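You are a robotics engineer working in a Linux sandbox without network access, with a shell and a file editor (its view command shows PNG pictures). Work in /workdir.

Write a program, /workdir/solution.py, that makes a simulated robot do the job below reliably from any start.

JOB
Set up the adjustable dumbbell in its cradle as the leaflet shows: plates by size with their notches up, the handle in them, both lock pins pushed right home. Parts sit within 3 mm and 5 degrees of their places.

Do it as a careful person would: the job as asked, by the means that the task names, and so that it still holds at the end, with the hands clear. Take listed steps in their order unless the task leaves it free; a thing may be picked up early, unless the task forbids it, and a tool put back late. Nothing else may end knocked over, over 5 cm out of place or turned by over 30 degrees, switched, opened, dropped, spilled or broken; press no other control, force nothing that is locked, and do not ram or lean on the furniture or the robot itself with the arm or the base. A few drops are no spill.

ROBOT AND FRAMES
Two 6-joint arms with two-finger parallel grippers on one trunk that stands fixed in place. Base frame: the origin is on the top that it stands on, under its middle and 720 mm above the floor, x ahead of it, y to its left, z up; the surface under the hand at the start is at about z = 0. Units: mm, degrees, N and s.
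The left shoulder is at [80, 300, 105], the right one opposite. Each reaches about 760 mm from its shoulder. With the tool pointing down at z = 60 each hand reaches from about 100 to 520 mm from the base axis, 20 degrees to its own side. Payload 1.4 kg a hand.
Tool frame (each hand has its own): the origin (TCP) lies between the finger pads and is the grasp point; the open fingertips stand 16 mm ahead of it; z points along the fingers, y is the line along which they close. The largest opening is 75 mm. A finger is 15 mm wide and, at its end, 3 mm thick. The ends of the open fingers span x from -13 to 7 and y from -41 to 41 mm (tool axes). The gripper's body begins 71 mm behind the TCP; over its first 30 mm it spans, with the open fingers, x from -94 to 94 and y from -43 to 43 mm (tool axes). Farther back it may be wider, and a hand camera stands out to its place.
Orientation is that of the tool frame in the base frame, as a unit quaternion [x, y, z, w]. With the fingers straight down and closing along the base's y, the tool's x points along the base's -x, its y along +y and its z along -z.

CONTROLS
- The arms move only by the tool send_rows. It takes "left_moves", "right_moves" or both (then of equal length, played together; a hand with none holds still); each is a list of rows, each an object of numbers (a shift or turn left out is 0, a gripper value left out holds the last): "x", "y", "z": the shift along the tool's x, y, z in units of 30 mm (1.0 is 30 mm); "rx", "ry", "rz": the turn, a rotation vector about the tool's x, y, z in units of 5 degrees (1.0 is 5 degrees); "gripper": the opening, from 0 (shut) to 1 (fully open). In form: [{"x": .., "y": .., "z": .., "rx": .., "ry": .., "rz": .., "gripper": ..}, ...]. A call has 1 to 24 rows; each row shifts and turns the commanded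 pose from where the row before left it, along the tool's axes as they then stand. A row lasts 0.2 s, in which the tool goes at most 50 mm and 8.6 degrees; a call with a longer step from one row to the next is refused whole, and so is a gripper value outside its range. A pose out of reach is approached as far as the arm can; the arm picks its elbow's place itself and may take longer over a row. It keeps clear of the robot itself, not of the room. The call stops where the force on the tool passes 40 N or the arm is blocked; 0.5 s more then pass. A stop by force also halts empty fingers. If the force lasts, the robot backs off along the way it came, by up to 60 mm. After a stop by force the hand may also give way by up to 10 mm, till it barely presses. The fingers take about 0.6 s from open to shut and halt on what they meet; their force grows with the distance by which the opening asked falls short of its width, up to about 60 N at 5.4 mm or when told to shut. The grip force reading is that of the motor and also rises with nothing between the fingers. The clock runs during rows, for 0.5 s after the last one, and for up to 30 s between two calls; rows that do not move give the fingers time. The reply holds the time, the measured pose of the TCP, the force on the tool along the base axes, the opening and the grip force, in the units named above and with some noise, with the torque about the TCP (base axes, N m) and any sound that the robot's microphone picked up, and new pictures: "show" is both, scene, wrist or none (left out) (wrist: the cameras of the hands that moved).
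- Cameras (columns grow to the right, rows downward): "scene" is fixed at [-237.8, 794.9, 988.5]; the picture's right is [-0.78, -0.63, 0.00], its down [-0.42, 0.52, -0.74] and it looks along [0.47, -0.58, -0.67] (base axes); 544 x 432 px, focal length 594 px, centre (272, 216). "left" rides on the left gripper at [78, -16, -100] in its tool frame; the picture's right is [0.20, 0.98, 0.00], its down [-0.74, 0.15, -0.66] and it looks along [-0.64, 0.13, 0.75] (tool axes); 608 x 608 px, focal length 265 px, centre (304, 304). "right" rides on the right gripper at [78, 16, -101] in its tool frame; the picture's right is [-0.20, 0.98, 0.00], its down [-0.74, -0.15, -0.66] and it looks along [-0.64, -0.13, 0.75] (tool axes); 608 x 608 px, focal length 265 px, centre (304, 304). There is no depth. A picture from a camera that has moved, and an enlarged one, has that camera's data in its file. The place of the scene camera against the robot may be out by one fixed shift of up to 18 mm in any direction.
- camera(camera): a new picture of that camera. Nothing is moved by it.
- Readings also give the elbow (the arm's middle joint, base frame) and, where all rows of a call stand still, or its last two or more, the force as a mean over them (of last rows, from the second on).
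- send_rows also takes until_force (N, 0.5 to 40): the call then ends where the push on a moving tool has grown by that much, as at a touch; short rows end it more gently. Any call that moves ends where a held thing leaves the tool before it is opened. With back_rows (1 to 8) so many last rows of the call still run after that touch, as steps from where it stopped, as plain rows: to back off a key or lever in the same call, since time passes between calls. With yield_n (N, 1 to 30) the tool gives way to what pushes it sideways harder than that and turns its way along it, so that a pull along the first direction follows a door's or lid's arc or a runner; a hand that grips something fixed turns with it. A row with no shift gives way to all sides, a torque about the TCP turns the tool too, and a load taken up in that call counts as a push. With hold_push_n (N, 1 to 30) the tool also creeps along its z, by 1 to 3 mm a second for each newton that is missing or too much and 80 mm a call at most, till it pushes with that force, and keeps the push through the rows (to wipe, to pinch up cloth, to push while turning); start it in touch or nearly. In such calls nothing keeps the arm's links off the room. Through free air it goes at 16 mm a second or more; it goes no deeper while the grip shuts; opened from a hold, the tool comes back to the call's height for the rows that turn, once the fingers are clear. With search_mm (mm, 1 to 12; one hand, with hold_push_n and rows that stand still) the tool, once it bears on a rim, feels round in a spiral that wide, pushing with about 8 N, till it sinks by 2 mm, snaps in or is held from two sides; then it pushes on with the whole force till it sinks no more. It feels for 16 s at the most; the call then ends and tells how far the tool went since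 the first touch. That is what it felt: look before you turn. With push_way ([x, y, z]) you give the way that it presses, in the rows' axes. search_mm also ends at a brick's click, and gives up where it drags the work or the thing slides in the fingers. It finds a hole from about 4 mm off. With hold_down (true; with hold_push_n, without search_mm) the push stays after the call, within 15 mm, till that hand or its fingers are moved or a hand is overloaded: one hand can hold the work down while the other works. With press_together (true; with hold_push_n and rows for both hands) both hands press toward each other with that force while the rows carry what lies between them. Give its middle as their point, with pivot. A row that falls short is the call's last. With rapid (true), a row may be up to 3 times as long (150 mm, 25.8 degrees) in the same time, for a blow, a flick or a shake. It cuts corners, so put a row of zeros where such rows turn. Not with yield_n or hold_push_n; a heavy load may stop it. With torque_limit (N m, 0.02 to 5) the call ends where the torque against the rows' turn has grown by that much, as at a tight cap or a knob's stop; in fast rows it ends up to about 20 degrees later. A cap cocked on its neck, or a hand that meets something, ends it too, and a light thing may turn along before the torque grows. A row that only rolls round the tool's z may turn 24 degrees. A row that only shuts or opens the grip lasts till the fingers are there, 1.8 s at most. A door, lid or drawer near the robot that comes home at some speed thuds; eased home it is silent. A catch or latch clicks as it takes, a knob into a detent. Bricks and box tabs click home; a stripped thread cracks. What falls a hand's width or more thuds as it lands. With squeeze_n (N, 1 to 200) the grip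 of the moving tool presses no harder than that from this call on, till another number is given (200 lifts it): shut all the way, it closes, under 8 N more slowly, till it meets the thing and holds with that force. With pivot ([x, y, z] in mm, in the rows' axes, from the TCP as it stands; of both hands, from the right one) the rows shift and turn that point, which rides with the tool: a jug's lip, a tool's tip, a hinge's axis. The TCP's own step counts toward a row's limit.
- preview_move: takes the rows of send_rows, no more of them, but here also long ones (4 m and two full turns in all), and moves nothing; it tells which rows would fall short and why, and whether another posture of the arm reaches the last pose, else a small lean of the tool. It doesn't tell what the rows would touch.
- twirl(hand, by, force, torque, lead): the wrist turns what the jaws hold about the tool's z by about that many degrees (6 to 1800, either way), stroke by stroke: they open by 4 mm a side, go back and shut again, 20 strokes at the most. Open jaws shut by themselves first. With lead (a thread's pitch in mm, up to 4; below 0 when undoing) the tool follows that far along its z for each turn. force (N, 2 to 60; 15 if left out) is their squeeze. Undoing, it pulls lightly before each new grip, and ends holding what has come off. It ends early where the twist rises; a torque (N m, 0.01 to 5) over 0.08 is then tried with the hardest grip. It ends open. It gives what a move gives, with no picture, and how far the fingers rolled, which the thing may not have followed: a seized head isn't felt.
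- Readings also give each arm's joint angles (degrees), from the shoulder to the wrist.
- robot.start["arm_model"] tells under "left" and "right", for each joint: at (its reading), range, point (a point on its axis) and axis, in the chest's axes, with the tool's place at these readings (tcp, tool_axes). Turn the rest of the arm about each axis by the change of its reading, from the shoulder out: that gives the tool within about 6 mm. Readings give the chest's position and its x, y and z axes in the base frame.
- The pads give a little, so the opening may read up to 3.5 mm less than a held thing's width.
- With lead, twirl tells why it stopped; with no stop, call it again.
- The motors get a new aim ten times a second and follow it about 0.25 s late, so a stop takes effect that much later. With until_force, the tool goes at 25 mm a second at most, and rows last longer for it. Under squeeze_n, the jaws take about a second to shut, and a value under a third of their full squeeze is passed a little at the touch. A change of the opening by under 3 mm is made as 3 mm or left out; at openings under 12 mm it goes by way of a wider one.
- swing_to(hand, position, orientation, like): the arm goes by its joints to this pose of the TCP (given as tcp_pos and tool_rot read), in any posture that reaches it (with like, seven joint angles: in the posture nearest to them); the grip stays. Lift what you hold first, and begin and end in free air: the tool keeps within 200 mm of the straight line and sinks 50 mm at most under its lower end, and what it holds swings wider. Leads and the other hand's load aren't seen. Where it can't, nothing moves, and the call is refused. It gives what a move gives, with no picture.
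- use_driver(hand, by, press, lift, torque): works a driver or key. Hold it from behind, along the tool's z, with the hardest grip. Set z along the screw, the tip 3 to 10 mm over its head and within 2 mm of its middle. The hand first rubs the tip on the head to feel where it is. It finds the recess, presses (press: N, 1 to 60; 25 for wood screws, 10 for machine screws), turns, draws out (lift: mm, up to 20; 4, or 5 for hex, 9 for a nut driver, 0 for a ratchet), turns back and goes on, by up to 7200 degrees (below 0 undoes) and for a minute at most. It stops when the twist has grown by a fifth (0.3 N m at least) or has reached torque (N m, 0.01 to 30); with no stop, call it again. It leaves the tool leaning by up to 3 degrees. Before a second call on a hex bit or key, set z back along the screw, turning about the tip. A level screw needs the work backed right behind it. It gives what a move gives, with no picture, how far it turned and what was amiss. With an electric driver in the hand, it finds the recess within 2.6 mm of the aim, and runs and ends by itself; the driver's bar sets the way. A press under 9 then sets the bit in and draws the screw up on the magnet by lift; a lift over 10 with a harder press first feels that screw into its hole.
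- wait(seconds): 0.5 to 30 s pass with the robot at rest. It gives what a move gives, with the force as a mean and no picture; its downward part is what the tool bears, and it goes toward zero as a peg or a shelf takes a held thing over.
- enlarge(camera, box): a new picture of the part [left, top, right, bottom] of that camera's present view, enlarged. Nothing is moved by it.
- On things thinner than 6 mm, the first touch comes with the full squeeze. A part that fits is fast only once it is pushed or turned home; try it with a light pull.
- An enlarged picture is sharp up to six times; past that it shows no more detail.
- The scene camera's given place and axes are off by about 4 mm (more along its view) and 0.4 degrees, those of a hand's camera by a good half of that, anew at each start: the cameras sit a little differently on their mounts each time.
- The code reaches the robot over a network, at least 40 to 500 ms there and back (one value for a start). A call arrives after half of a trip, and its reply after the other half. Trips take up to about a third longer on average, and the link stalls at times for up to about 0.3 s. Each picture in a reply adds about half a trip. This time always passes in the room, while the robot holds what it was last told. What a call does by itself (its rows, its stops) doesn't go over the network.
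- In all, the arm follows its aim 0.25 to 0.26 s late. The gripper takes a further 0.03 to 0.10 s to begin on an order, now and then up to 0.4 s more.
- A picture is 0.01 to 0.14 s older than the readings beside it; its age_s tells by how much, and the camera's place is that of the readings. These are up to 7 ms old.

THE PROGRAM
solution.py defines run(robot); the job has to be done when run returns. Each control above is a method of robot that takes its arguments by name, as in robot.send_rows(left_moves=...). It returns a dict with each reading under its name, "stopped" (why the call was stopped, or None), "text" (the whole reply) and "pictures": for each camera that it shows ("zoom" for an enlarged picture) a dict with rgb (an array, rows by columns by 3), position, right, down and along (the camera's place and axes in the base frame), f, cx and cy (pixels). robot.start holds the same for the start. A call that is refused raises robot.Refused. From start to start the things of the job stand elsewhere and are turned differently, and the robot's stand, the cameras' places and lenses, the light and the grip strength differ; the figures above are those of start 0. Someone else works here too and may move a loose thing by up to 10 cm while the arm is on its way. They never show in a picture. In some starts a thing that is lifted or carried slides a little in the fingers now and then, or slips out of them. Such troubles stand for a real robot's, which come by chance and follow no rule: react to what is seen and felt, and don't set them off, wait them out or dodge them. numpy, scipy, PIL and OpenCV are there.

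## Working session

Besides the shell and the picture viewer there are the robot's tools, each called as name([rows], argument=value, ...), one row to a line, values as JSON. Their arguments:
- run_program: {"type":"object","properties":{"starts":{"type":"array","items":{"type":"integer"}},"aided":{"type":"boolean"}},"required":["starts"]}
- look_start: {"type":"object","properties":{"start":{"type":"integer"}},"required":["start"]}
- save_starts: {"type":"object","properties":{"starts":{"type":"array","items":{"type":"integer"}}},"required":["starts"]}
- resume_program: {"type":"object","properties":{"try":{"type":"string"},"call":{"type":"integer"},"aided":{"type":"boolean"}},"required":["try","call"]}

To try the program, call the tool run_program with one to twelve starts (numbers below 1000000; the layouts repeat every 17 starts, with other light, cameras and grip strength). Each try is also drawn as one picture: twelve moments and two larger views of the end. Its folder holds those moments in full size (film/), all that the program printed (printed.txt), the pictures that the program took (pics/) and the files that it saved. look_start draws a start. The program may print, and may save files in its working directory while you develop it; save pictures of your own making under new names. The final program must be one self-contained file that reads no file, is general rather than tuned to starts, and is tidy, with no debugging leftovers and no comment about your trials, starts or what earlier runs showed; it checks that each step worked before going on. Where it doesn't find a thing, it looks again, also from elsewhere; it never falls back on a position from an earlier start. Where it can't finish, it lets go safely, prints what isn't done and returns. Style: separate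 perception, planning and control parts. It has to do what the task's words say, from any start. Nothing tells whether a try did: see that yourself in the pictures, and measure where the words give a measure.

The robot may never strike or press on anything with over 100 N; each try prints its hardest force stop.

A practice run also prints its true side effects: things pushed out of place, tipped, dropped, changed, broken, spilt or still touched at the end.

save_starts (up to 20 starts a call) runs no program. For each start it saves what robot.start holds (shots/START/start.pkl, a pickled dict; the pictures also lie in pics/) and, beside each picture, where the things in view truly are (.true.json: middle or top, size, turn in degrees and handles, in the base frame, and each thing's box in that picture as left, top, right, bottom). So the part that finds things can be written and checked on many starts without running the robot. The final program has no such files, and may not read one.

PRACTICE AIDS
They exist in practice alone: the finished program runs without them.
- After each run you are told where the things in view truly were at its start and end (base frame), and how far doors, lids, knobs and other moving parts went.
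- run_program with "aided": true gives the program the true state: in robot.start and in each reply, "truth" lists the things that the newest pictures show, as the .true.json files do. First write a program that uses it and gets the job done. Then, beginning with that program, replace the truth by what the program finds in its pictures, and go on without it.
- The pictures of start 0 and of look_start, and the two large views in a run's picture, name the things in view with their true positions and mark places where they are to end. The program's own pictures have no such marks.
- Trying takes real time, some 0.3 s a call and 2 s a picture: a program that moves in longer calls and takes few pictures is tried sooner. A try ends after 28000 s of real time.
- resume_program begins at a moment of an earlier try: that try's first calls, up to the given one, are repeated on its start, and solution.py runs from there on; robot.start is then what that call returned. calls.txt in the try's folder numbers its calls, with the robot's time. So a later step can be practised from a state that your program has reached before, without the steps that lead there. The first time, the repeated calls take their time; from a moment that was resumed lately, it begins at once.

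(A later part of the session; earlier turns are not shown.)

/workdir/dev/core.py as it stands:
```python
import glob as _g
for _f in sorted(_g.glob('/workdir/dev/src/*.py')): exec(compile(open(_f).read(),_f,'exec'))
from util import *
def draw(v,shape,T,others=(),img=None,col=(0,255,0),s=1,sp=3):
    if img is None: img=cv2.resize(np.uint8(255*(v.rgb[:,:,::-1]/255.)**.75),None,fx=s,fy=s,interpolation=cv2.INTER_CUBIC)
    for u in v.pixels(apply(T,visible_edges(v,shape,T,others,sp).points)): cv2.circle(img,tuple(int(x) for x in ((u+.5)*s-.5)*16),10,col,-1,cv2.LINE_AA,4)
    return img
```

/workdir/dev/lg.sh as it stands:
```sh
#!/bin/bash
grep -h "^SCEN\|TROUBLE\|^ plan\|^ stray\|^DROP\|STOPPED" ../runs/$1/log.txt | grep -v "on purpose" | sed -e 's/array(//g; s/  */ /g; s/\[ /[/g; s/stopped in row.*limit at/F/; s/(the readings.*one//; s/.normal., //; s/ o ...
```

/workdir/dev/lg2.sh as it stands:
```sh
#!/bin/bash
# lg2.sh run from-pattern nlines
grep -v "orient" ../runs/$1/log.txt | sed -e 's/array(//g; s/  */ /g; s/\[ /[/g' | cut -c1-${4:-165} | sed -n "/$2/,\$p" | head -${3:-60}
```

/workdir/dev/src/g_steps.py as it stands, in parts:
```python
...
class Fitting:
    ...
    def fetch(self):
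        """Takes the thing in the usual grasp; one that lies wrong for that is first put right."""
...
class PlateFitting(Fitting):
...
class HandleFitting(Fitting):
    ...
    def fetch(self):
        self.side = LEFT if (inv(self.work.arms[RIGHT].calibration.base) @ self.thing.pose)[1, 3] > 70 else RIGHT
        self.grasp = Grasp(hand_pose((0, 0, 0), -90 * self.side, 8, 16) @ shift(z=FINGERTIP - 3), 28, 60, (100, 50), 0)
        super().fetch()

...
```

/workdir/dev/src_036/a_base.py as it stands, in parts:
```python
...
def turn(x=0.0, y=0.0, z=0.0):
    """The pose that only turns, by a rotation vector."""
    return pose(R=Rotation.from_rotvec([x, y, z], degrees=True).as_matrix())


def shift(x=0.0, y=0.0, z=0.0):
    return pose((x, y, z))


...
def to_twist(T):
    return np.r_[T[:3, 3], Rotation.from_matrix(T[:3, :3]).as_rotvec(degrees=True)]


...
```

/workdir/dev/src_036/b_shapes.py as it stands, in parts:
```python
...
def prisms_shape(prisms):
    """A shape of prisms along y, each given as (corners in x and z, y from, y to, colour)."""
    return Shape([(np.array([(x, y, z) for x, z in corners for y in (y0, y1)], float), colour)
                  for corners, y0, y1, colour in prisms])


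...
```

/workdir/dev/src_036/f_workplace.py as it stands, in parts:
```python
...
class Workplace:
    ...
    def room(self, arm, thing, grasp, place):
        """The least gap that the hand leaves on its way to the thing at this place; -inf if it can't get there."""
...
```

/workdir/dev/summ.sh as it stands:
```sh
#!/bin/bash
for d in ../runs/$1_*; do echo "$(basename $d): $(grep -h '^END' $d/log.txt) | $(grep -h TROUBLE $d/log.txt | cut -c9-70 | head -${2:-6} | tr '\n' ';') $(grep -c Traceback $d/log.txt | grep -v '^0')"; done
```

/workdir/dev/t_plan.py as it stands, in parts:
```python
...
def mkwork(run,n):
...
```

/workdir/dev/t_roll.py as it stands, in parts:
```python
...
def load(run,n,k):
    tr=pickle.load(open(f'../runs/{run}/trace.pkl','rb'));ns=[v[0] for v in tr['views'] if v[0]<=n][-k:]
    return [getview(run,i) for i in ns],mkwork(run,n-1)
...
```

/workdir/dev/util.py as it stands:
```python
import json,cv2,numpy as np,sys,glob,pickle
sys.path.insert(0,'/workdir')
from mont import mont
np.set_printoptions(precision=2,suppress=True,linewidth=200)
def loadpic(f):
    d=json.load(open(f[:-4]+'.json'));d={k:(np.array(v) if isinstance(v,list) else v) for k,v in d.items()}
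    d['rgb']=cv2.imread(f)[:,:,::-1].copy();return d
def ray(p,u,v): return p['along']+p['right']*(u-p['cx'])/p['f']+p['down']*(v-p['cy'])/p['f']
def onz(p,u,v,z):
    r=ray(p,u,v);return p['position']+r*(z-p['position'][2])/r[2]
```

run_program(starts=[521,522,523,524], aided=true)

```text
start 521: the program ran to its end; ended at 769 s after 432 calls; force stops 0; side effects: none; picture: runs/043_start521/film.png
truly, at the start (base frame, mm): large weight plate middle [455.0, 212.0, 57.0], turned -90.0 degrees; large weight plate middle [455.0, 98.0, 57.0], turned -90.0 degrees; medium weight plate middle [455.0, 250.0, 51.0], turned -90.0 degrees; medium weight plate middle [455.0, 136.0, 51.0], turned -90.0 degrees; small weight plate middle [455.0, 60.0, 45.0], turned -90.0 degrees; small weight plate middle [455.0, 174.0, 45.0], turned -90.0 degrees; lock pin middle [230.0, 168.0, 12.0], turned -1.0 degrees; large weight plate middle [455.0, -490.0, 57.0], turned -90.0 degrees; large weight plate middle [455.0, -376.0, 57.0], turned -90.0 degrees; medium weight plate middle [455.0, -338.0, 51.0], turned -90.0 degrees; medium weight plate middle [455.0, -452.0, 51.0], turned -90.0 degrees; small weight plate middle [455.0, -300.0, 45.0], turned -90.0 degrees; small weight plate middle [455.0, -414.0, 45.0], turned -90.0 degrees; lock pin middle [230.0, -408.0, 12.0], turned -179.0 degrees; dumbbell handle middle [140.0, -50.0, 40.0], turned 96.0 degrees; white rope cord middle [417.0, 465.0, 3.0]
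truly, at the end (base frame, mm): large weight plate middle [350.0, -36.0, 62.0], turned -90.0 degrees; large weight plate middle [350.0, -22.0, 62.0], turned -90.0 degrees; medium weight plate middle [350.0, -9.0, 62.0], turned -90.0 degrees; medium weight plate middle [350.0, 5.0, 62.0], turned -90.0 degrees; small weight plate middle [351.0, 32.0, 62.0], turned -90.0 degrees; small weight plate middle [350.0, 19.0, 62.0], turned -90.0 degrees; lock pin middle [351.0, 0.0, 35.0], turned 0.0 degrees; large weight plate middle [351.0, -204.0, 62.0], turned -90.0 degrees; large weight plate middle [349.0, -217.0, 62.0], turned -90.0 degrees; medium weight plate middle [351.0, -245.0, 62.0], turned -90.0 degrees; medium weight plate middle [351.0, -231.0, 62.0], turned -90.0 degrees; small weight plate middle [350.0, -272.0, 62.0], turned -90.0 degrees; small weight plate middle [350.0, -259.0, 62.0], turned -90.0 degrees; lock pin middle [350.0, -240.0, 35.0], turned 0.0 degrees; dumbbell handle middle [350.0, -120.0, 62.0], turned 90.0 degrees; dumbbell leaflet middle [626.0, -136.0, 133.0], turned -88.0 degrees
Trouble: the blue plate was dropped on purpose.
Trouble: the right arm did not get there (out of reach).
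The dumbbell is set up.

start 522: the program ran to its end; ended at 422 s after 226 calls; force stops 0; side effects: none; picture: runs/043_start522/film.png
truly, at the start (base frame, mm): large weight plate middle [455.0, 312.0, 57.0], turned -90.0 degrees; large weight plate middle [455.0, 198.0, 57.0], turned -90.0 degrees; medium weight plate middle [455.0, 350.0, 51.0], turned -90.0 degrees; medium weight plate middle [455.0, 236.0, 51.0], turned -90.0 degrees; small weight plate middle [455.0, 160.0, 45.0], turned -90.0 degrees; small weight plate middle [455.0, 274.0, 45.0], turned -90.0 degrees; lock pin middle [230.0, 268.0, 12.0], turned -1.0 degrees; large weight plate middle [455.0, -390.0, 57.0], turned -90.0 degrees; large weight plate middle [455.0, -276.0, 57.0], turned -90.0 degrees; medium weight plate middle [455.0, -238.0, 51.0], turned -90.0 degrees; medium weight plate middle [455.0, -352.0, 51.0], turned -90.0 degrees; small weight plate middle [455.0, -200.0, 45.0], turned -90.0 degrees; small weight plate middle [455.0, -314.0, 45.0], turned -90.0 degrees; lock pin middle [230.0, -308.0, 12.0], turned -179.0 degrees; dumbbell handle middle [163.0, -16.0, 40.0], turned -95.0 degrees; steel handle weight middle [230.0, 495.0, 50.0], turned -90.0 degrees
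truly, at the end (base frame, mm): large weight plate middle [455.0, 312.0, 57.0], turned -90.0 degrees; large weight plate middle [455.0, 198.0, 57.0], turned -90.0 degrees; medium weight plate middle [455.0, 350.0, 51.0], turned -90.0 degrees; medium weight plate middle [455.0, 236.0, 51.0], turned -90.0 degrees; small weight plate middle [350.0, 133.0, 62.0], turned -90.0 degrees; small weight plate middle [351.0, 119.0, 62.0], turned -90.0 degrees; lock pin middle [230.0, 268.0, 12.0], turned -1.0 degrees; large weight plate middle [455.0, -390.0, 57.0], turned -90.0 degrees; large weight plate middle [455.0, -276.0, 57.0], turned -90.0 degrees; medium weight plate middle [455.0, -238.0, 51.0], turned -90.0 degrees; medium weight plate middle [455.0, -352.0, 51.0], turned -90.0 degrees; small weight plate middle [349.0, -173.0, 62.0], turned -90.0 degrees; small weight plate middle [695.0, -314.0, 40.0], turned -89.0 degrees; lock pin middle [230.0, -308.0, 12.0], turned -179.0 degrees; dumbbell handle middle [163.0, -16.0, 40.0], turned -95.0 degrees; steel handle weight middle [230.0, 495.0, 50.0], turned -90.0 degrees
Trouble: the red plate was dropped on purpose.
Trouble: the red plate lies where the hand has no room.
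Trouble: the red plate lies where the hand has no room.
Trouble: the red plate lies where the hand has no room.
Trouble: the red plate lies where the hand has no room.
Trouble: the red plate lies where the hand has no room.
Trouble: the red plate lies where the hand has no room.
Trouble: the red plate lies where the hand has no room.
Trouble: the red plate lies where the hand has no room.
Trouble: the red plate lies where the hand has no room.
Trouble: the red plate lies where the hand has no room.
Trouble: the red plate lies where the hand has no room.
Not done: seat a red plate in slot 5 of the right end; seat a blue plate in slot 4 of the left end; seat a blue plate in slot 3 of the left end; seat a blue plate in slot 4 of the right end; seat a blue plate in slot 3 of the right end; seat a black plate in slot 2 of the left end; seat a black plate in slot 1 of the left end; seat a black plate in slot 2 of the right end; seat a black plate in slot 1 of the right end; lay the handle in the plates; push the left lock pin home; push the right lock pin home.

start 523: the program ran to its end; ended at 1524 s after 701 calls; force stops 4, the hardest at 42 N; side effects: none; picture: runs/043_start523/film.png
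truly, at the start (base frame, mm): large weight plate middle [455.0, 312.0, 57.0], turned -90.0 degrees; large weight plate middle [455.0, 198.0, 57.0], turned -90.0 degrees; medium weight plate middle [455.0, 350.0, 51.0], turned -90.0 degrees; medium weight plate middle [455.0, 236.0, 51.0], turned -90.0 degrees; small weight plate middle [455.0, 160.0, 45.0], turned -90.0 degrees; small weight plate middle [455.0, 274.0, 45.0], turned -90.0 degrees; lock pin middle [230.0, 268.0, 12.0], turned -1.0 degrees; large weight plate middle [455.0, -390.0, 57.0], turned -90.0 degrees; large weight plate middle [455.0, -276.0, 57.0], turned -90.0 degrees; medium weight plate middle [455.0, -238.0, 51.0], turned -90.0 degrees; medium weight plate middle [455.0, -352.0, 51.0], turned -90.0 degrees; small weight plate middle [455.0, -200.0, 45.0], turned -90.0 degrees; small weight plate middle [455.0, -314.0, 45.0], turned -90.0 degrees; lock pin middle [230.0, -308.0, 12.0], turned -179.0 degrees; dumbbell handle middle [182.0, -30.0, 40.0], turned -107.0 degrees; steel handle weight middle [230.0, 495.0, 50.0], turned -90.0 degrees
truly, at the end (base frame, mm): large weight plate middle [350.0, 77.0, 62.0], turned -90.0 degrees; large weight plate middle [351.0, 64.0, 62.0], turned -90.0 degrees; medium weight plate middle [349.0, 91.0, 62.0], turned -90.0 degrees; medium weight plate middle [350.0, 105.0, 62.0], turned -90.0 degrees; small weight plate middle [349.0, 133.0, 62.0], turned -90.0 degrees; small weight plate middle [351.0, 119.0, 62.0], turned -90.0 degrees; lock pin middle [230.0, 268.0, 12.0], turned -1.0 degrees; large weight plate middle [455.0, -390.0, 57.0], turned -90.0 degrees; large weight plate middle [455.0, -276.0, 57.0], turned -90.0 degrees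; medium weight plate middle [350.0, -145.0, 62.0], turned -90.0 degrees; medium weight plate middle [351.0, -132.0, 62.0], turned -90.0 degrees; small weight plate middle [350.0, -173.0, 62.0], turned -90.0 degrees; small weight plate middle [350.0, -159.0, 62.0], turned -90.0 degrees; lock pin middle [230.0, -308.0, 12.0], turned -179.0 degrees; dumbbell handle middle [124.0, 38.0, 40.0], turned -105.0 degrees; dumbbell leaflet middle [629.0, -20.0, 133.0], turned -90.0 degrees
Trouble: the black plate was dropped on purpose.
Trouble: the black plate is not where it was.
Trouble: the left arm did not get there (stopped in row 13 (left hand): the force on the tool passed its limit at 42 N (the readings are from after the stop); the commanded pose is now the measured one).
Trouble: the left arm did not get there (stopped in row 9 (left hand): the force on the tool passed its limit at 40 N (the readings are from after the stop); the commanded pose is now the measured one).
Trouble: the left arm did not get there (stopped in row 5 (left hand): the force on the tool passed its limit at 41 N (the readings are from after the stop); the commanded pose is now the measured one).
Trouble: the left arm did not get there (stopped in row 13 (left hand): the force on the tool passed its limit at 41 N (the readings are from after the stop); the commanded pose is now the measured one).
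Trouble: the black plate does not go into its slot.
Trouble: the black plate does not go into its slot.
Trouble: the black plate does not go into its slot.
Trouble: the black plate does not go into its slot.
Trouble: the black plate does not go into its slot.
Trouble: the black plate slipped out of the fingers.
Not done: seat a black plate in slot 2 of the left end; seat a black plate in slot 1 of the left end; seat a black plate in slot 2 of the right end; seat a black plate in slot 1 of the right end; lay the handle in the plates; push the left lock pin home; push the right lock pin home.

start 524: the program ran to its end; ended at 1139 s after 504 calls; force stops 0; side effects: none; picture: runs/043_start524/film.png
truly, at the start (base frame, mm): large weight plate middle [455.0, 312.0, 57.0], turned -90.0 degrees; large weight plate middle [455.0, 198.0, 57.0], turned -90.0 degrees; medium weight plate middle [455.0, 350.0, 51.0], turned -90.0 degrees; medium weight plate middle [455.0, 236.0, 51.0], turned -90.0 degrees; small weight plate middle [455.0, 160.0, 45.0], turned -90.0 degrees; small weight plate middle [455.0, 274.0, 45.0], turned -90.0 degrees; lock pin middle [230.0, 268.0, 12.0], turned -1.0 degrees; large weight plate middle [455.0, -390.0, 57.0], turned -90.0 degrees; large weight plate middle [455.0, -276.0, 57.0], turned -90.0 degrees; medium weight plate middle [455.0, -238.0, 51.0], turned -90.0 degrees; medium weight plate middle [455.0, -352.0, 51.0], turned -90.0 degrees; small weight plate middle [455.0, -200.0, 45.0], turned -90.0 degrees; small weight plate middle [455.0, -314.0, 45.0], turned -90.0 degrees; lock pin middle [230.0, -308.0, 12.0], turned -179.0 degrees; dumbbell handle middle [138.0, -9.0, 40.0], turned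 96.0 degrees; steel handle weight middle [230.0, 495.0, 50.0], turned -90.0 degrees
truly, at the end (base frame, mm): large weight plate middle [350.0, 64.0, 62.0], turned -90.0 degrees; large weight plate middle [351.0, 77.0, 62.0], turned -90.0 degrees; medium weight plate middle [350.0, 91.0, 62.0], turned -90.0 degrees; medium weight plate middle [351.0, 105.0, 62.0], turned -90.0 degrees; small weight plate middle [350.0, 132.0, 62.0], turned -90.0 degrees; small weight plate middle [350.0, 119.0, 62.0], turned -90.0 degrees; lock pin middle [350.0, 100.0, 35.0], turned 0.0 degrees; large weight plate middle [350.0, -104.0, 62.0], turned -90.0 degrees; large weight plate middle [349.0, -117.0, 62.0], turned -90.0 degrees; medium weight plate middle [350.0, -145.0, 62.0], turned -90.0 degrees; medium weight plate middle [350.0, -131.0, 62.0], turned -90.0 degrees; small weight plate middle [349.0, -172.0, 62.0], turned -90.0 degrees; small weight plate middle [350.0, -159.0, 62.0], turned -90.0 degrees; lock pin middle [349.0, -140.0, 35.0], turned 180.0 degrees; dumbbell handle middle [350.0, -20.0, 62.0], turned 90.0 degrees; steel handle weight middle [230.0, 495.0, 50.0], turned -90.0 degrees
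Trouble: the red plate is not where it was.
Trouble: the handle is not where it was.
Trouble: the lock pin is not where it was.
Trouble: the lock pin was dropped on purpose.
The dumbbell is set up.
```

```bash
cd /workdir/dev; ./lg.sh 043_start523 200 40; ./lg2.sh 043_start523 "^DROP" 70 170
```

```text
SCENARIO {'handle': ('late', (-30, 20, 110, 0, 0, 8)), '2': ('late', (-10, -20, 75, 0, -12, 0))}
DROP 215 [-12. 78. 136. 0. -12. -0.]
 stray 223 black plate 3 None
 stray 225 black plate 4 ([-161.2, 59.3, 52. , 0. , 0. , -13.9]), [0.24, 0.97, 0. ]), 'up', [-0., -0., 1.]), 'true-est [161.2 24.7 10. ] y-90.0 t0')
TROUBLE 232 the black plate is not where it was
 stray 238 black plate 3 None
 stray 238 handle 3 None
 stray 240 black plate 4 None
 stray 240 handle 4 None
 stray 242 black plate 5 None
 stray 242 handle 5 None
 stray 244 black plate 5 None
 stray 244 handle 5 None
 stray 246 black plate 5 None
 stray 246 handle 5 None
 stray 248 black plate 5 None
 stray 248 handle 5 None
 stray 250 black plate 5 None
 stray 250 handle 5 None
 stray 252 black plate 5 None
 stray 252 handle 5 None
 stray 254 black plate 5 None
 stray 254 handle 5 ([-226.3, 57.7, 40. , -0. , 0. , -15.1]), [0.26, 0.97, -0. ]), 'up', [0., 0., 1.]), 'true-est [0.3 0.3 -0. ] y-105.0 t0')
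 stray 256 black plate 5 None
 stray 258 black plate 5 None
 stray 260 black plate 5 None
 go 280 l [-23. 98. 154.] err [36.1 -2.9 65.6 -5.2 -15.2 2.8] F [-0.3 0.3 1.6] w 9.9 STOPPED F 42 N  q [43. 2. 87. 57. 114. 42.]
TROUBLE 281 the left arm did not get there (F 42 N )
 go 289 l [-23. 98. 149.] err [25.9 0.7 70.1 -5.5 -14.5 3.6] F [-1. 0.1 3.7] w 9.9 STOPPED F 40 N  q [50. -8. 104. 41. 128. 42.]
TROUBLE 290 the left arm did not get there (F 40 N )
 go 300 l [-21. 98. 140.] err [10.9 3.5 65.5 -8.6 -10.6 5.3] F [-2.1 1.9 3.2] w 9.9 STOPPED F 41 N  q [61. -19. 132. 2. 151. 34.]
TROUBLE 301 the left arm did not get there (F 41 N )
 go 309 l [-18. 98. 141.] err [2. 7. 56.9 -12.3 -8.1 0.4] F [-1.1 1.6 2.3] w 9.9 STOPPED F 41 N  q [65. -5. 157. -87. 155. -8.]
TROUBLE 310 the left arm did not get there (F 41 N )
TROUBLE 387 the black plate does not go into its slot
TROUBLE 464 the black plate does not go into its slot
TROUBLE 541 the black plate does not go into its slot
TROUBLE 618 the black plate does not go into its slot
TROUBLE 695 the black plate does not go into its slot
 go 697 l [-24. 94. 222.] err [-2.3 -1.3 9.9 12. 15.7 -5.3] F [0.2 0.4 0.5] w 0.0 STOPPED stopped in row 8 (left hand): the held thing left the tool; the commanded pose is now the measured one q [67. 
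DROP 215 [-12. 78. 136. 0. -12. -0.]
 grip 216 16 15.8 
TROUBLE 217 the black plate was dropped on purpose
== seat a black plate in slot 2 of the left end call 217 t 365.7 real 480
 go 218 l [-38. 100. 180.] err [2.8 -1. 3.1 -0.8 -1. 0. ] F [-0.9 1. -0.8] w 75.0 
 go 220 l [-16. 155. 180.] err [-1. 0.8 0.6 0.1 0.1 0.1] F [0.1 -0.1 -0.4] w 75.0 
 go 222 l [37. 100. 190.] err [0.5 -0.5 1. 0.2 -0.5 -0.2] F [-1. 0.9 -0.9] w 75.0 
 sight 223 black 0.32 79 [4.9 76.7 58. -7.6 1.3 5.2] true-est [-4.9 7.3 4. ] y-90.0 t0
 sight 223 black 0.29 78 [3.7 77.2 58.7 -7.2 1.3 5.3] true-est [-3.7 6.8 3.3] y-90.0 t0
 sight 223 black 0.45 111 [4.9 76.9 58.4 -6.9 -0.6 5.2] true-est [-4.9 7.1 3.6] y-90.0 t0
 sight 223 black 0.46 123 [224.4 -121.4 43.8 -68.4 -13. 58.4] true-est [-119.4 -134.6 13.2] y-90.0 t0
 sight 223 black 0.45 153 [224.1 -121.5 43.6 -69.7 -13.6 56.7] true-est [-119.1 -134.5 13.4] y-90.0 t0
 sight 223 black 0.38 130 [225.3 -121.4 43.3 -68.4 -12.9 57. ] true-est [-120.3 -134.6 13.7] y-90.0 t0
 sight 223 black 0.49 153 [264.5 -167.5 42.6 -1.6 -91.6 -106. ] true-est [-159.5 -88.5 14.4] y-90.0 t0
 sight 223 black 0.46 165 [264.7 -167.9 43.5 -0.4 -92.4 -106. ] true-est [-159.7 -88.1 13.5] y-90.0 t0
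 sight 223 black 0.48 165 [262.3 -166.7 41.6 -1.4 -91.5 -106.4] true-est [-157.3 -89.3 15.4] y-90.0 t0
 stray 223 black plate 3 None
 go 224 l [-127. 100. 175.] err [0.3 -0.9 1.1 0.1 -0.2 0.1] F [0.9 0. 0.8] w 75.0 
 sight 225 black 0.43 82 [2.3 81.9 59.5 -1.2 -3. -179.5] true-est [-2.3 2.1 2.5] y-90.0 t0
 sight 225 black 0.48 61 [2.2 82.6 59.5 -1.5 -1.3 -178.9] true-est [-2.2 1.4 2.5] y-90.0 t0
 sight 225 black 0.86 97 [1.7 82.3 59.8 -0.6 -0.4 -179.7] true-est [-1.7 1.7 2.2] y-90.0 t0
 sight 225 black 0.00 0 [-162.6 60.1 51.4 -14.6 -134.3 -11.9] true-est [162.6 23.9 10.6] y-90.0 t0
 sight 225 black 0.35 108 [-162.2 59.4 52. -14.2 -134.8 -13.6] true-est [162.2 24.6 10. ] y-90.0 t0
 sight 225 black 0.32 50 [-161.2 59.3 48.6 -13.5 -133.9 -13.7] true-est [161.2 24.7 13.4] y-90.0 t0
 stray 225 black plate 4 ([-161.2, 59.3, 52. , 0. , 0. , -13.9]), 'normal', [0.24, 0.97, 0. ]), 'up', [-0., -0., 1.]), 'true-est [161.2 24.7 10. ] y-90.0 t0')
 go 226 l [-103. 270. 166.] err [-3.1 -0.4 -0.6 0.1 0.1 0.1] F [-0.2 -1.5 -0.7] w 75.0 
 found handle []
 sight 227 yellow 0.47 142 [-118.5 324.8 11.7 0. -0. -0.3] true-est [-1.3 0.2 0.3] y-1.0 t90
 found lock pin [[-119.0, 325.0, 12.0, 0.0, -0.0, -0.0]]
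 go 228 l [-132. 73. 166.] err [1.9 0.6 -0.7 0.2 0.2 0.2] F [-0.7 0.6 -0.9] w 75.0 
 sight 229 orange 0.72 318 [-167.6 -10.6 39. -0.4 0.1 -17.2] true-est [-0.4 0.6 1. ] y-107.0 t0
 found handle [[-168.0, -11.0, 39.0, -0.0, 0.0, -17.0]]
 found lock pin []
 go 230 r [-94. -379. 175.] err [1.2 -1.5 -1. -0.5 0.2 0.1] F [0.1 0.7 -0.8] w 75.0 
 go 231 l [-185. 65. 140.] err [-0.2 -1.2 1.3 -0.3 -0.1 -0.1] F [0.6 -0.9 0.5] w 27.3 
TROUBLE 232 the black plate is not where it was
== seat a black plate in slot 2 of the left end call 232 t None real 535
 go 233 l [-86. 100. 180.] err [1.8 0.8 -1. 0.5 0. -0.2] F [-0.6 0.6 0.2] w 75.0 
 go 235 l [-65. 155. 180.] err [-0.6 0.5 -0.7 -0.3 -0.1 -0. ] F [-0.4 0.1 -0.4] w 75.0 
 go 237 l [-11. 100. 190.] err [0.3 -1. -0.8 -0.1 -0.2 -0. ] F [-0.6 1. -1.2] w 75.0 
 sight 238 orange 0.00 0 [-167.6 -10.6 39. 0. 0. -17.2] true-est [-58.4 68.6 1. ] y-105.0 t0
 sight 238 orange 0.00 116 [-167.6 -10.6 39. 0. 0. -17.2] true-est [-58.4 68.6 1. ] y-105.0 t0
 sight 238 orange 0.01 297 [-168.9 -10.4 39.1 0.2 -0.6 -14.9] true-est [-57.1 68.4 0.9] y-105.0 t0
 sight 238 black 0.46 84 [3.6 81.7 59.2 -1.8 0.2 0.5] true-est [-3.6 2.3 2.8] y-90.0 t0
 sight 238 black 0.40 82 [2. 81.8 59.8 -1.7 0.5 0.4] true-est [-2. 2.2 2.2] y-90.0 t0
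 sight 238 black 0.84 95 [2.3 82. 59.8 -0.9 0.1 0.3] true-est [-2.3 2. 2.2] y-90.0 t0
 sight 238 black 0.49 84 [0.3 84.3 60.9 -2.9 0.1 -179.7] true-est [-0.3 -0.3 1.1] y-90.0 t0
 sight 238 black 0.43 82 [0.2 83.9 61. -3.3 1.1 -179.2] true-est [-0.2 0.1 1. ] y-90.0 t0
 sight 238 black 0.81 94 [0.9 83.9 60.3 -1.6 1.1 -179.8] true-est [-0.9 0.1 1.7] y-90.0 t0
 sight 238 black 0.32 77 [14.1 76.6 52.3 -6.6 -8.3 5.6] true-est [-14.1 7.4 9.7] y-90.0 t0
 sight 238 black 0.34 130 [12.8 77.4 53. -5.5 -10. 5.6] true-est [-12.8 6.6 9. ] y-90.0 t0
 sight 238 black 0.53 102 [9.3 76.9 55.4 -5.1 -8.5 5.8] true-est [-9.3 7.1 6.6] y-90.0 t0
 stray 238 black plate 3 None
 stray 238 handle 3 None
 go 239 l [-175. 100. 175.] err [0.1 0.5 0.1 0.1 -0.1 0.3] F [1.4 -0.8 0.6] w 75.0 
 sight 240 black 0.42 73 [6. 84.6 57.6 -0.2 179.4 0.6] true-est [-6. -0.6 4.4] y-90.0 t0
 sight 240 black 0.37 73 [2.3 84.4 59.3 0. -179.6 -1.4] true-est [-2.3 -0.4 2.7] y-90.0 t0
 sight 240 black 0.73 81 [1.4 83.9 60.1 0.5 -179.1 -1.5] true-est [-1.4 0.1 1.9] y-90.0 t0
 sight 240 black 0.00 0 [-224. -7.7 53.5 -7.5 -19. 85.7] true-est [224. 91.7 8.5] y-90.0 t0
 sight 240 black 0.31 16 [-223.8 -7.6 53.3 -7.3 -19.1 85.5] true-est [223.8 91.6 8.7] y-90.0 t0
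 sight 240 black 0.25 96 [-223.4 -8.2 53.4 -6.8 -18.7 86.3] true-est [223.4 92.2 8.6] y-90.0 t0
 sight 240 black 0.48 83 [1.4 84.3 60.4 -1.9 -0. -179.7] true-est [-1.4 -0.3 1.6] y-90.0 t0
 sight 240 black 0.40 81 [1.6 83.7 60.3 -1.1 0.7 -179.2] true-est [-1.6 0.3 1.7] y-90.0 t0
 sight 240 black 0.82 96 [1.5 83.4 60.1 -0.6 0.7 -179.6] true-est [-1.5 0.6 1.9] y-90.0 t0
 stray 240 black plate 4 None
 stray 240 handle 4 None
 go 241 l [-66. 252. 180.] err [1.2 -0.2 0.9 -0.1 0.6 -0.1] F [-1.3 0.3 0.1] w 75.0 
 sight 242 black 0.34 134 [2.1 81.6 59.5 -2.1 0.4 0.3] true-est [-2.1 2.4 2.5] y-90.0 t0
 sight 242 black 0.83 96 [2.4 81.5 59.8 -1.5 -0.1 0.1] true-est [-2.4 2.5 2.2] y-90.0 t0
 sight 242 black 0.91 90 [2.7 81.2 59.5 -0.9 -0.3 0.1] true-est [-2.7 2.8 2.5] y-90.0 t0
```

```bash
cd /workdir/dev; ./summ.sh 029 3 | cut -c1-230; for r in 026 025 024; do ./summ.sh $r 3 | cut -c1-200; done 2>/dev/null; ./lg.sh 043_start522 200 6; ./lg.sh 043_start521 200 12; grep -h "leaflet" -A0 ../shots/*/pics/*.true.json | head -2 | cut -c1-300; python3 - <<'P'
import json,glob
S=set()
for f in sorted(glob.glob('/workdir/shots/*/pics/*.true.json')):
    d=json.load(open(f)); d=d if isinstance(d,list) else d.get('things',d)
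    for t in d:
        if 'dumbbell leaflet' in t['name']: S.add((tuple(t.get('centre')),tuple(t.get('size',[])),t.get('yaw'),t.get('tilt')))
for s in sorted(S): print(s)
P
```

```text
029_start401: END calls 420 t None real 1218 |  
029_start402: END calls 431 t None real 1353 |  
029_start403: END calls 424 t None real 1293 |  
029_start404: END calls 442 t None real 1332 | 236 the black plate is not where it was; 
029_start405: END calls 451 t None real 1225 | 278 the black plate slipped out of the fingers; 
029_start406: END calls 439 t None real 1321 |  
029_start407: END calls 483 t None real 1369 | 262 the black plate slipped out of the fingers;270 the black plate is not where it was; 
029_start408: END calls 502 t None real 1496 |  
029_start409: END calls 428 t None real 1277 |  
029_start410: END calls 422 t None real 1268 |  
029_start411: END calls 446 t None real 1381 |  
029_start412: END calls 614 t None real 1777 | 54 the red plate slipped out of the fingers;122 the red plate still lies wrong;177 the red plate slipped out of the fingers; 
026_start301: END calls 458 t None real 890 |  
026_start302: END calls 430 t None real 1048 |  
026_start303: END calls 441 t None real 1034 |  
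026_start304: END calls 425 t None real 961 |  
026_start305: END calls 453 t None real 1121 |  
026_start306: END calls 464 t None real 1040 | 168 the blue plate slipped out of the fingers;290 the black plate slipped out of the fingers; 
026_start307: END calls 566 t None real 1168 | 276 the black plate slipped out of the fingers;297 the black plate slipped out of the fingers;384 the handle slipped out of the fingers; 
026_start308: END calls 464 t None real 1065 |  
025_start206: END calls 422 t None real 659 |  
024_start202: END calls 452 t None real 980 |  
024_start203: END calls 442 t None real 923 |  
024_start205: END calls 423 t None real 1052 |  
024_start206: END calls 637 t None real 1451 | 437 the lock pin does not sit right;465 the lock pin does not sit right;493 the lock pin does not sit right; 
SCENARIO {'5 of the right': ('drop', (-20, 0, 90, 0, 0, 0)), '1': ('drop', (-40, -60, 110, 0, -8, 0)), 'left lock': ('late', (-30, 140, 15, 0, 0, 0))}
DROP 101 [87. -292. 135. -0. -1. -0.]
 stray 109 red plate 3 ([345.6, -293.7, 40. , -0. , -0. , -0. ]), [0., 1., -0.]), 'up', [-0., 0., 1.]), 'true-est [-0.6 -0.3 -0. ] y-89.0 t0')
TROUBLE 114 the red plate lies where the hand has no room
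 stray 120 red plate 3 ([353. , -296.4, 40. , -0. , 0. , 0.9]), [-0.02, 1. , -0. ]), 'up', [0., 0., 1.]), 'true-est [-8. 2.4 -0. ] y-89.0 t0')
TROUBLE 125 the red plate lies where the hand has no room
SCENARIO {'handle': ('late', (0, 0, 105, 0, 0, 0)), '4 of the right': ('late', (0, 0, 70, 0, 0, 0))}
DROP 167 [-1. -125. 131. -0. 0. 0.]
 stray 175 blue plate 3 ([0.3, -125.5, 61.1, -0. , 1.4, 0.3]), [-0.01, 1. , -0. ]), 'up', [0.03, 0. , 1. ]), 'true-est [-0.3 0.5 0.9] y-90.0 t0')
 go 298 r [0. -1. 171.] err [-154.5 50. -0.1 -0.5 0.3 4.8] F [-1. 0. -6.5] w 27.0 STOPPED out of reach q [65. -3. 98. 76. 100. -30.]
TROUBLE 299 the right arm did not get there (out of reach)
```

```bash
cd /workdir/dev; ./lg2.sh 043_start521 "== lay the handle" 26 190; cat ../runs/029_start412/printed.txt | cut -c1-200; ./lg.sh 029_start412 170 24
```

```text
== lay the handle in the plates call 290 t None real 643
 go 291 r [-211. 71. 141.] err [1.2 -2.1 2.1 0.2 -0.5 0.2] F [0.4 1.2 0.2] w 60.0 
 sight 292 orange 0.62 327 [-208.4 70.4 39.1 0.9 -0.1 6.7] true-est [-1.6 -0.4 0.9] y96.0 t0
 go 293 r [-209. 70. 92.] err [-0.2 0.5 -0.5 0.1 0.1 -0. ] F [-1. -0.5 1. ] w 60.0 
 sight 294 orange 0.59 283 [-208.7 69.9 40.4 -0. 0.1 6.3] true-est [-1.3 0.1 -0.4] y96.0 t0
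 go 295 r [-210. 69. 43.] err [1.4 -0.5 -0.8 -0.2 -0.2 -0.2] F [-0.4 0. 0. ] w 60.0 
 grip 296 0 27.0 
 go 297 r [-208. 69. 170.] err [1. -2.6 1.1 -0.4 0.2 0.2] F [0.4 -0.2 -6.9] w 27.0 
 go 298 r [0. -1. 171.] err [-154.5 50. -0.1 -0.5 0.3 4.8] F [-1. 0. -6.5] w 27.0 STOPPED out of reach q [65. -3. 98. 76. 100. -30.]
time: 516.7
left_tcp_pos: [315.2, 57.4, 255.8]
left_tool_rot: [0.457, 0.677, -0.147, 0.558]
left_contact_force: [-0.1, -0.3, 0.3]
left_wrist_torque: [-0.01, 0.0, -0.02]
left_width: 75.0
left_gripper_force: 0.1
left_joint angles: [44.0, -29.5, 0.0, 124.0, 15.1, 85.5, -20.9]
left_elbow: [-18.8, 375.9,
 grip 299 0 27.0 
TROUBLE 299 the right arm did not get there (out of reach)
== lay the handle in the plates call 299 t 517.4 real 667
 go 300 r [-154. 49. 170.] err [1.2 4.7 0.7 0.6 -0.1 0.4] F [0.6 0.7 -5.4] w 27.0 
 sight 301 orange 0.52 168 [-151.4 55.6 170.4 0.5 0.6 5.1] true-est [-1.6 0.4 -0.4] y95.0 t0
 go 302 l [-4. 244. 227.] err [0. 0.2 -1.1 0.2 0.1 -0.1] F [-0.7 0.4 -1. ] w 75.0 
 go 303 r [-0. -0. 170.] err [-3.8 0.8 -0.3 0.4 0.8 0.2] F [-2.8 -1.5 -7.3] w 27.0 
 sight 304 orange 0.52 165 [-2.2 3. 169.1 0.8 0.8 0.3] true-est [-0.8 0. 0.9] y90.0 t1
Trouble: the red plate slipped out of the fingers.
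Trouble: the red plate still lies wrong.
Trouble: the red plate slipped out of the fingers.
Trouble: the handle does not go into the notches.
Trouble: the handle does not go into the notches.
Trouble: the handle does not go into the notches.
Trouble: the handle does not go into the notches.
Trouble: the handle does not go into the notches.
Trouble: the handle does not go into the notches.
Trouble: the handle does not go into the notches.
Trouble: the handle does not go into the notches.
Not done: lay the handle in the plates; push the left lock pin home; push the right lock pin home.
 go 53 l [79. 295. 208.] err [5.3 -0.4 -63. -0.2 -2. 0. ] F [-1.7 -1.1 -1. ] w 0.0 STOPPED stopped in row 4 (left hand): the held thing left the tool; the commanded pose 
TROUBLE 54 the red plate slipped out of the fingers
 stray 60 red plate 3 ([98.6, 295.3, 44.6, 2.9, -178.3, -0.5]), [-0.03, 1. , 0.01]), 'up', [-0.03, 0.01, -1. ]), 'true-est [-0.6 -1.3 0.4] y-89.0 t0')
 plan 5 grasp [30. 0. -26. 0. -55. 0.] 10.0 tool [69. 294. 72. -2. 127. 1.] rest [-130. 160. 40. 127. -0. 127.]
 plan 26 grasp [-40. 0. -3. 0. 80. 0.] 10.0 tool [-130. 159. 80. 0. 170. -0.] rest [-10. 265. 40. 0. 45. 0.]
 plan 15 grasp [-30. 0. 26. 0. 125. 0.] 10.0 tool [-12. 265. 80. 0. 170. 0.] rest [-10. 265. 40. 0. 0. 0.]
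TROUBLE 122 the red plate still lies wrong
 go 176 r [80. -292. 206.] err [6.5 -0.5 -48.1 -0.1 -1.8 -0. ] F [-1.4 -0.2 -1.4] w 0.0 STOPPED stopped in row 5 (right hand): the held thing left the tool; the commanded
TROUBLE 177 the red plate slipped out of the fingers
 stray 183 red plate 3 ([95.6, -292.6, 44.8, 1.8, 1.2, 0.9]), [-0.02, 1. , 0.03]), 'up', [0.02, -0.03, 1. ]), 'true-est [0.4 -1.4 0.2] y-90.0 t0')
TROUBLE 407 the handle does not go into the notches
TROUBLE 434 the handle does not go into the notches
TROUBLE 461 the handle does not go into the notches
TROUBLE 479 the handle does not go into the notches
TROUBLE 512 the handle does not go into the notches
TROUBLE 545 the handle does not go into the notches
TROUBLE 569 the handle does not go into the notches
TROUBLE 599 the handle does not go into the notches
 plan 1 grasp [-1. -0. 3. -116. 114. -8.] 28 tool [4. 3. 165. -116. 113. -9.] rest [-140. 0. 40. 0. 0. 0.]
```

```bash
cd /workdir/dev; cat t_leaf.py | head -30; grep -h -o "dumbbell leaflet[^;]*" -r ../runs/*/printed.txt | head -2; export OMP_NUM_THREADS=1; python3 -W ignore - <<'P'
from show import *
S=set()
for d in sorted(glob.glob('../runs/029_*')+glob.glob('../runs/043_*')+glob.glob('../runs/026_*')):
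    for c in pickle.load(open(d+'/calls.pkl','rb'))[0]:
        th=c[3].get('truth')
        if th:
            th=th['things'] if isinstance(th,dict) else th
            l=[t for t in th if 'dumbbell leaflet' in t['name']]
            if l: S.add(str({k:v for k,v in l[0].items() if k in('centre','size','yaw','tilt')}));break
print('\n'.join(sorted(S)))
P
python3 -W ignore show.py 043_start522 4 0.62 "(0,0,608,608)" 105 107 109 111
```

```text
from t_plan import *
COLOURS['paper']=(255,255,245)
LEAFLET=prisms_shape([([(0,0),(193,0),(193,265)],-210,210,'paper')])
for run in sys.argv[1:]:
    tr=pickle.load(open(f'../runs/{run}/trace.pkl','rb'));calls=pickle.load(open(f'../runs/{run}/calls.pkl','rb'))[0];seen={};out=[]
    for n,side,(P,wd,M),fits in tr['views']:
        tool=P@inv(M);sg=1 if side=='left' else -1
        if np.linalg.norm(tool[:3,3]-hand_pose((-20,sg*170,230),-60*sg,55,20)[:3,3])>12 or seen.get(side,0)>=1: continue
        v=getview(run,n)
        if v.f>300: continue
        seen[side]=seen.get(side,0)+1
        t=[x for x in truth_at(run,n) if 'dumbbell leaflet' in x['name']]
        w=mkwork(run,n);b=inv(w.arms[1].calibration.base)[:3,3];C=np.array([350,min((-20,-70,-120),key=lambda y:abs(y-b[1])),0.])
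        t0=time.time();f=sight(v,LEAFLET,shift(190,-10),spread(12,45,.1,.1,.1,2.5),w.around(),enough=.5)
        c=apply(f.pose,[96.5,0,132])
        out.append('%s %.2f %d err %s %.1f'%(side[0],f.support,f.count,t and (c-(t[0]['centre']-C))[:2].round(),t and heading(f.pose)-t[0]['yaw']-90))
    print(run,out)
{'centre': [620.0, -36.0, 133.0], 'size': [420.0, 193.0, 265.0], 'yaw': -91.0, 'tilt': 0}
{'centre': [622.0, -37.0, 133.0], 'size': [420.0, 193.0, 265.0], 'yaw': -88.0, 'tilt': 0}
{'centre': [626.0, -136.0, 133.0], 'size': [420.0, 193.0, 265.0], 'yaw': -88.0, 'tilt': 0}
{'centre': [626.0, -145.0, 133.0], 'size': [420.0, 193.0, 265.0], 'yaw': -91.0, 'tilt': 0}
{'centre': [626.0, -5.0, 133.0], 'size': [420.0, 193.0, 265.0], 'yaw': -92.0, 'tilt': 0}
{'centre': [627.0, 4.0, 133.0], 'size': [420.0, 193.0, 265.0], 'yaw': -90.0, 'tilt': 0}
{'centre': [628.0, 32.0, 133.0], 'size': [420.0, 193.0, 265.0], 'yaw': -90.0, 'tilt': 0}
{'centre': [629.0, -20.0, 133.0], 'size': [420.0, 193.0, 265.0], 'yaw': -90.0, 'tilt': 0}
```

View /tmp/a.png

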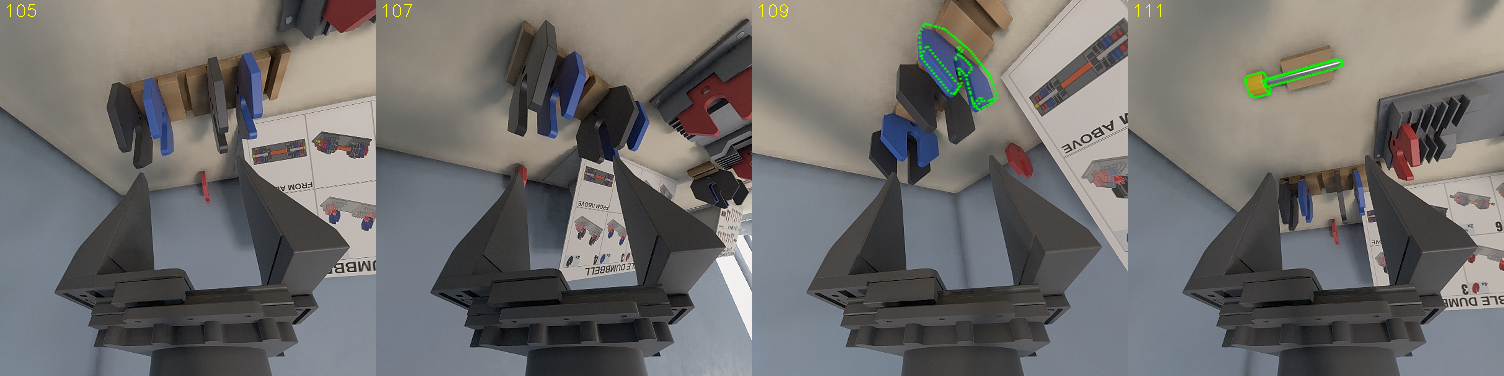

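```bash
cd /workdir/dev; cat t_plan.py | head -30; cat core.py | head -30; export OMP_NUM_THREADS=1; cat > t_l2.py <<'P'
from t_plan import *
import core
run='043_start522';w=mkwork(run,116);print([(t.kind.name,to_twist(t.pose).round()) for t in w.loose+w.lost])
th=w.lost[0];arm=w.arms[-1];step=PlateFitting(w,'red',-1,4)
G=step.fetch.__globals__
for half in (290,222):
    G['LEAFLET_ROOM']=prisms_shape([([(172, 0), (370, 0), (370, 272)], -half, half, 'table')])
    for x,y in [(345,-294),(260,-294),(200,-294),(260,-256),(200,-256),(200,-218),(260,-332),(200,-332)]:
      for name,T in dict(up=shift(x,y,40),side=shift(x,y,40)@turn(y=90),flat=shift(x,y,5)@turn(x=90)).items():
        th.pose=T;rooms=np.array([w.room(arm,th,g,T) for g in step.other_grasps])
        print(half,(x,y),name,'usual %.0f'%w.room(arm,th,step.grasp,T),'reach',np.isfinite(rooms).sum(),'free',(rooms>1).sum(),end=' | ')
      print()
P
python3 -W ignore t_l2.py
```

```text
from show import *
import time
def mkwork(run,n):
    calls,st=pickle.load(open(f'../runs/{run}/calls.pkl','rb'));key,d=state_at(run,n+1)
    w=object.__new__(Workplace);w.arms={};w.hold=None;w.lost=[];w.busy=set()
    for e,x in d['arms'].items():
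        a=object.__new__(Arm);a.sign=e;a.side=SIDE_NAMES[e];a.chain=Chain(st['arm_model'][a.side],pose(st['chest position'],np.transpose(st['chest axes'])))
        a.calibration=c=Calibration(a.chain,x[2]);c.state,c.cov,c.nominal_mount,c.cradle=x[:4];w.arms[e]=a;a.width=75
        a.q=a.solve(hand_pose((-20,e*170,230),-60*e,55,20))
    K={k.name:k for k in [HANDLE,PIN,*PLATES.values()]}
    w.cradle=Shape(d['pieces']);w.holders=[(RACK_CELL,T) for T in d['holders']];w.loose=[]
    for nm,T,s,l in d['loose']:
        t=Thing(K[nm],T);t.strayed=s;(w.lost if l else w.loose).append(t)
    return w
def desc(f,g):
    k=f.other_grasps.index(g)
    return ('face',list(product((27, 19), (10, -15, 35), (0, 180), range(45, 360, 45)))[k]) if k<84 else ('prong',list(product((35, 20, 0, 55, 72, 88, -20), (1, -1), (0,1), (1, -1)))[k-84])
if __name__=='__main__':
    for run,n,T in(('022_start114',39,from_twist([112.1,116.2,5,-29.6,-109.9,107.1])),('022_start113',50,from_twist([106.4,207.3,62,-17,0,0]))):
        w=mkwork(run,n);t=[t for t in w.loose if t.strayed][0];t.pose=T;f=PlateFitting(w,'red',1,5);a=w.arms[1];t0=time.time()
        print([(x.kind.colour,x.pose[:3,3].round()) for x in w.loose])
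        R=[(w.room(a,t,g,t.pose),desc(f,g)) for g in f.other_grasps];print(time.time()-t0)
        for r in sorted(R,reverse=True)[:8]: print('  ',round(r[0],1),r[1])
        t0=time.time()
        try: g,rest=w.plan_regrasp(a,t,f.other_grasps,f.rests());print(desc(f,g),to_twist(rest).round(),time.time()-t0)
        except Trouble as e: print(e,time.time()-t0)
    g=f.other_grasps[84];print('tool z in plate',g.pose[:3,2],'tool x',g.pose[:3,0],'tip',apply(g.pose,[0,0,16]))
import glob as _g
for _f in sorted(_g.glob('/workdir/dev/src/*.py')): exec(compile(open(_f).read(),_f,'exec'))
from util import *
def draw(v,shape,T,others=(),img=None,col=(0,255,0),s=1,sp=3):
    if img is None: img=cv2.resize(np.uint8(255*(v.rgb[:,:,::-1]/255.)**.75),None,fx=s,fy=s,interpolation=cv2.INTER_CUBIC)
    for u in v.pixels(apply(T,visible_edges(v,shape,T,others,sp).points)): cv2.circle(img,tuple(int(x) for x in ((u+.5)*s-.5)*16),10,col,-1,cv2.LINE_AA,4)
    return img
[('blue plate', array([106., 256.,  50.,   0.,   0.,  -0.])), ('blue plate', array([106., 371.,  48.,   0.,   0.,   1.])), ('black plate', array([106., 218.,  55.,   0.,   0.,   0.])), ('black plate', array([106., 333.,  55.,   0.,   0.,   0.])), ('blue plate', array([ 105., -331.,   46.,    0.,    0.,   -0.])), ('blue plate', array([ 105., -219.,   46.,    0.,    0.,    0.])), ('black plate', array([ 107., -368.,   52.,    0.,    0.,   -1.])), ('black plate', array([ 105., -257.,   52.,    0.,    0.,    0.])), ('lock pin', array([-118., -324.,   11.,   -0.,   -0., -179.])), ('handle', array([-186.,    5.,   40.,    0.,    0.,   -5.])), ('red plate', array([ 346., -294.,   40.,   -0.,   -0.,   -0.]))]
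290 (345, -294) up usual -inf reach 4 free 0 | 290 (345, -294) side usual -inf reach 6 free 0 | 290 (345, -294) flat usual -inf reach 0 free 0 | 
290 (260, -294) up usual -14 reach 6 free 0 | 290 (260, -294) side usual -inf reach 10 free 0 | 290 (260, -294) flat usual -inf reach 2 free 0 | 
290 (200, -294) up usual 10 reach 11 free 3 | 290 (200, -294) side usual -inf reach 12 free 8 | 290 (200, -294) flat usual -inf reach 19 free 0 | 
290 (260, -256) up usual -20 reach 6 free 0 | 290 (260, -256) side usual -inf reach 10 free 0 | 290 (260, -256) flat usual -inf reach 2 free 0 | 
290 (200, -256) up usual 10 reach 11 free 2 | 290 (200, -256) side usual -inf reach 12 free 8 | 290 (200, -256) flat usual -inf reach 19 free 0 | 
290 (200, -218) up usual 10 reach 13 free 2 | 290 (200, -218) side usual -inf reach 12 free 8 | 290 (200, -218) flat usual -inf reach 22 free 0 | 
290 (260, -332) up usual -8 reach 6 free 0 | 290 (260, -332) side usual -inf reach 10 free 0 | 290 (260, -332) flat usual -inf reach 2 free 0 | 
290 (200, -332) up usual 10 reach 13 free 4 | 290 (200, -332) side usual -inf reach 12 free 10 | 290 (200, -332) flat usual -inf reach 18 free 0 | 
222 (345, -294) up usual -inf reach 4 free 2 | 222 (345, -294) side usual -inf reach 6 free 4 | 222 (345, -294) flat usual -inf reach 0 free 0 | 
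222 (260, -294) up usual 10 reach 6 free 2 | 222 (260, -294) side usual -inf reach 10 free 4 | 222 (260, -294) flat usual -inf reach 2 free 0 | 
222 (200, -294) up usual 10 reach 11 free 3 | 222 (200, -294) side usual -inf reach 12 free 8 | 222 (200, -294) flat usual -inf reach 19 free 0 | 
222 (260, -256) up usual -11 reach 6 free 0 | 222 (260, -256) side usual -inf reach 10 free 0 | 222 (260, -256) flat usual -inf reach 2 free 0 | 
222 (200, -256) up usual 10 reach 11 free 2 | 222 (200, -256) side usual -inf reach 12 free 8 | 222 (200, -256) flat usual -inf reach 19 free 0 | 
222 (200, -218) up usual 10 reach 13 free 2 | 222 (200, -218) side usual -inf reach 12 free 8 | 222 (200, -218) flat usual -inf reach 22 free 0 | 
222 (260, -332) up usual 10 reach 6 free 2 | 222 (260, -332) side usual -inf reach 10 free 4 | 222 (260, -332) flat usual -inf reach 2 free 0 | 
222 (200, -332) up usual 10 reach 13 free 4 | 222 (200, -332) side usual -inf reach 12 free 10 | 222 (200, -332) flat usual -inf reach 18 free 0 | 
```

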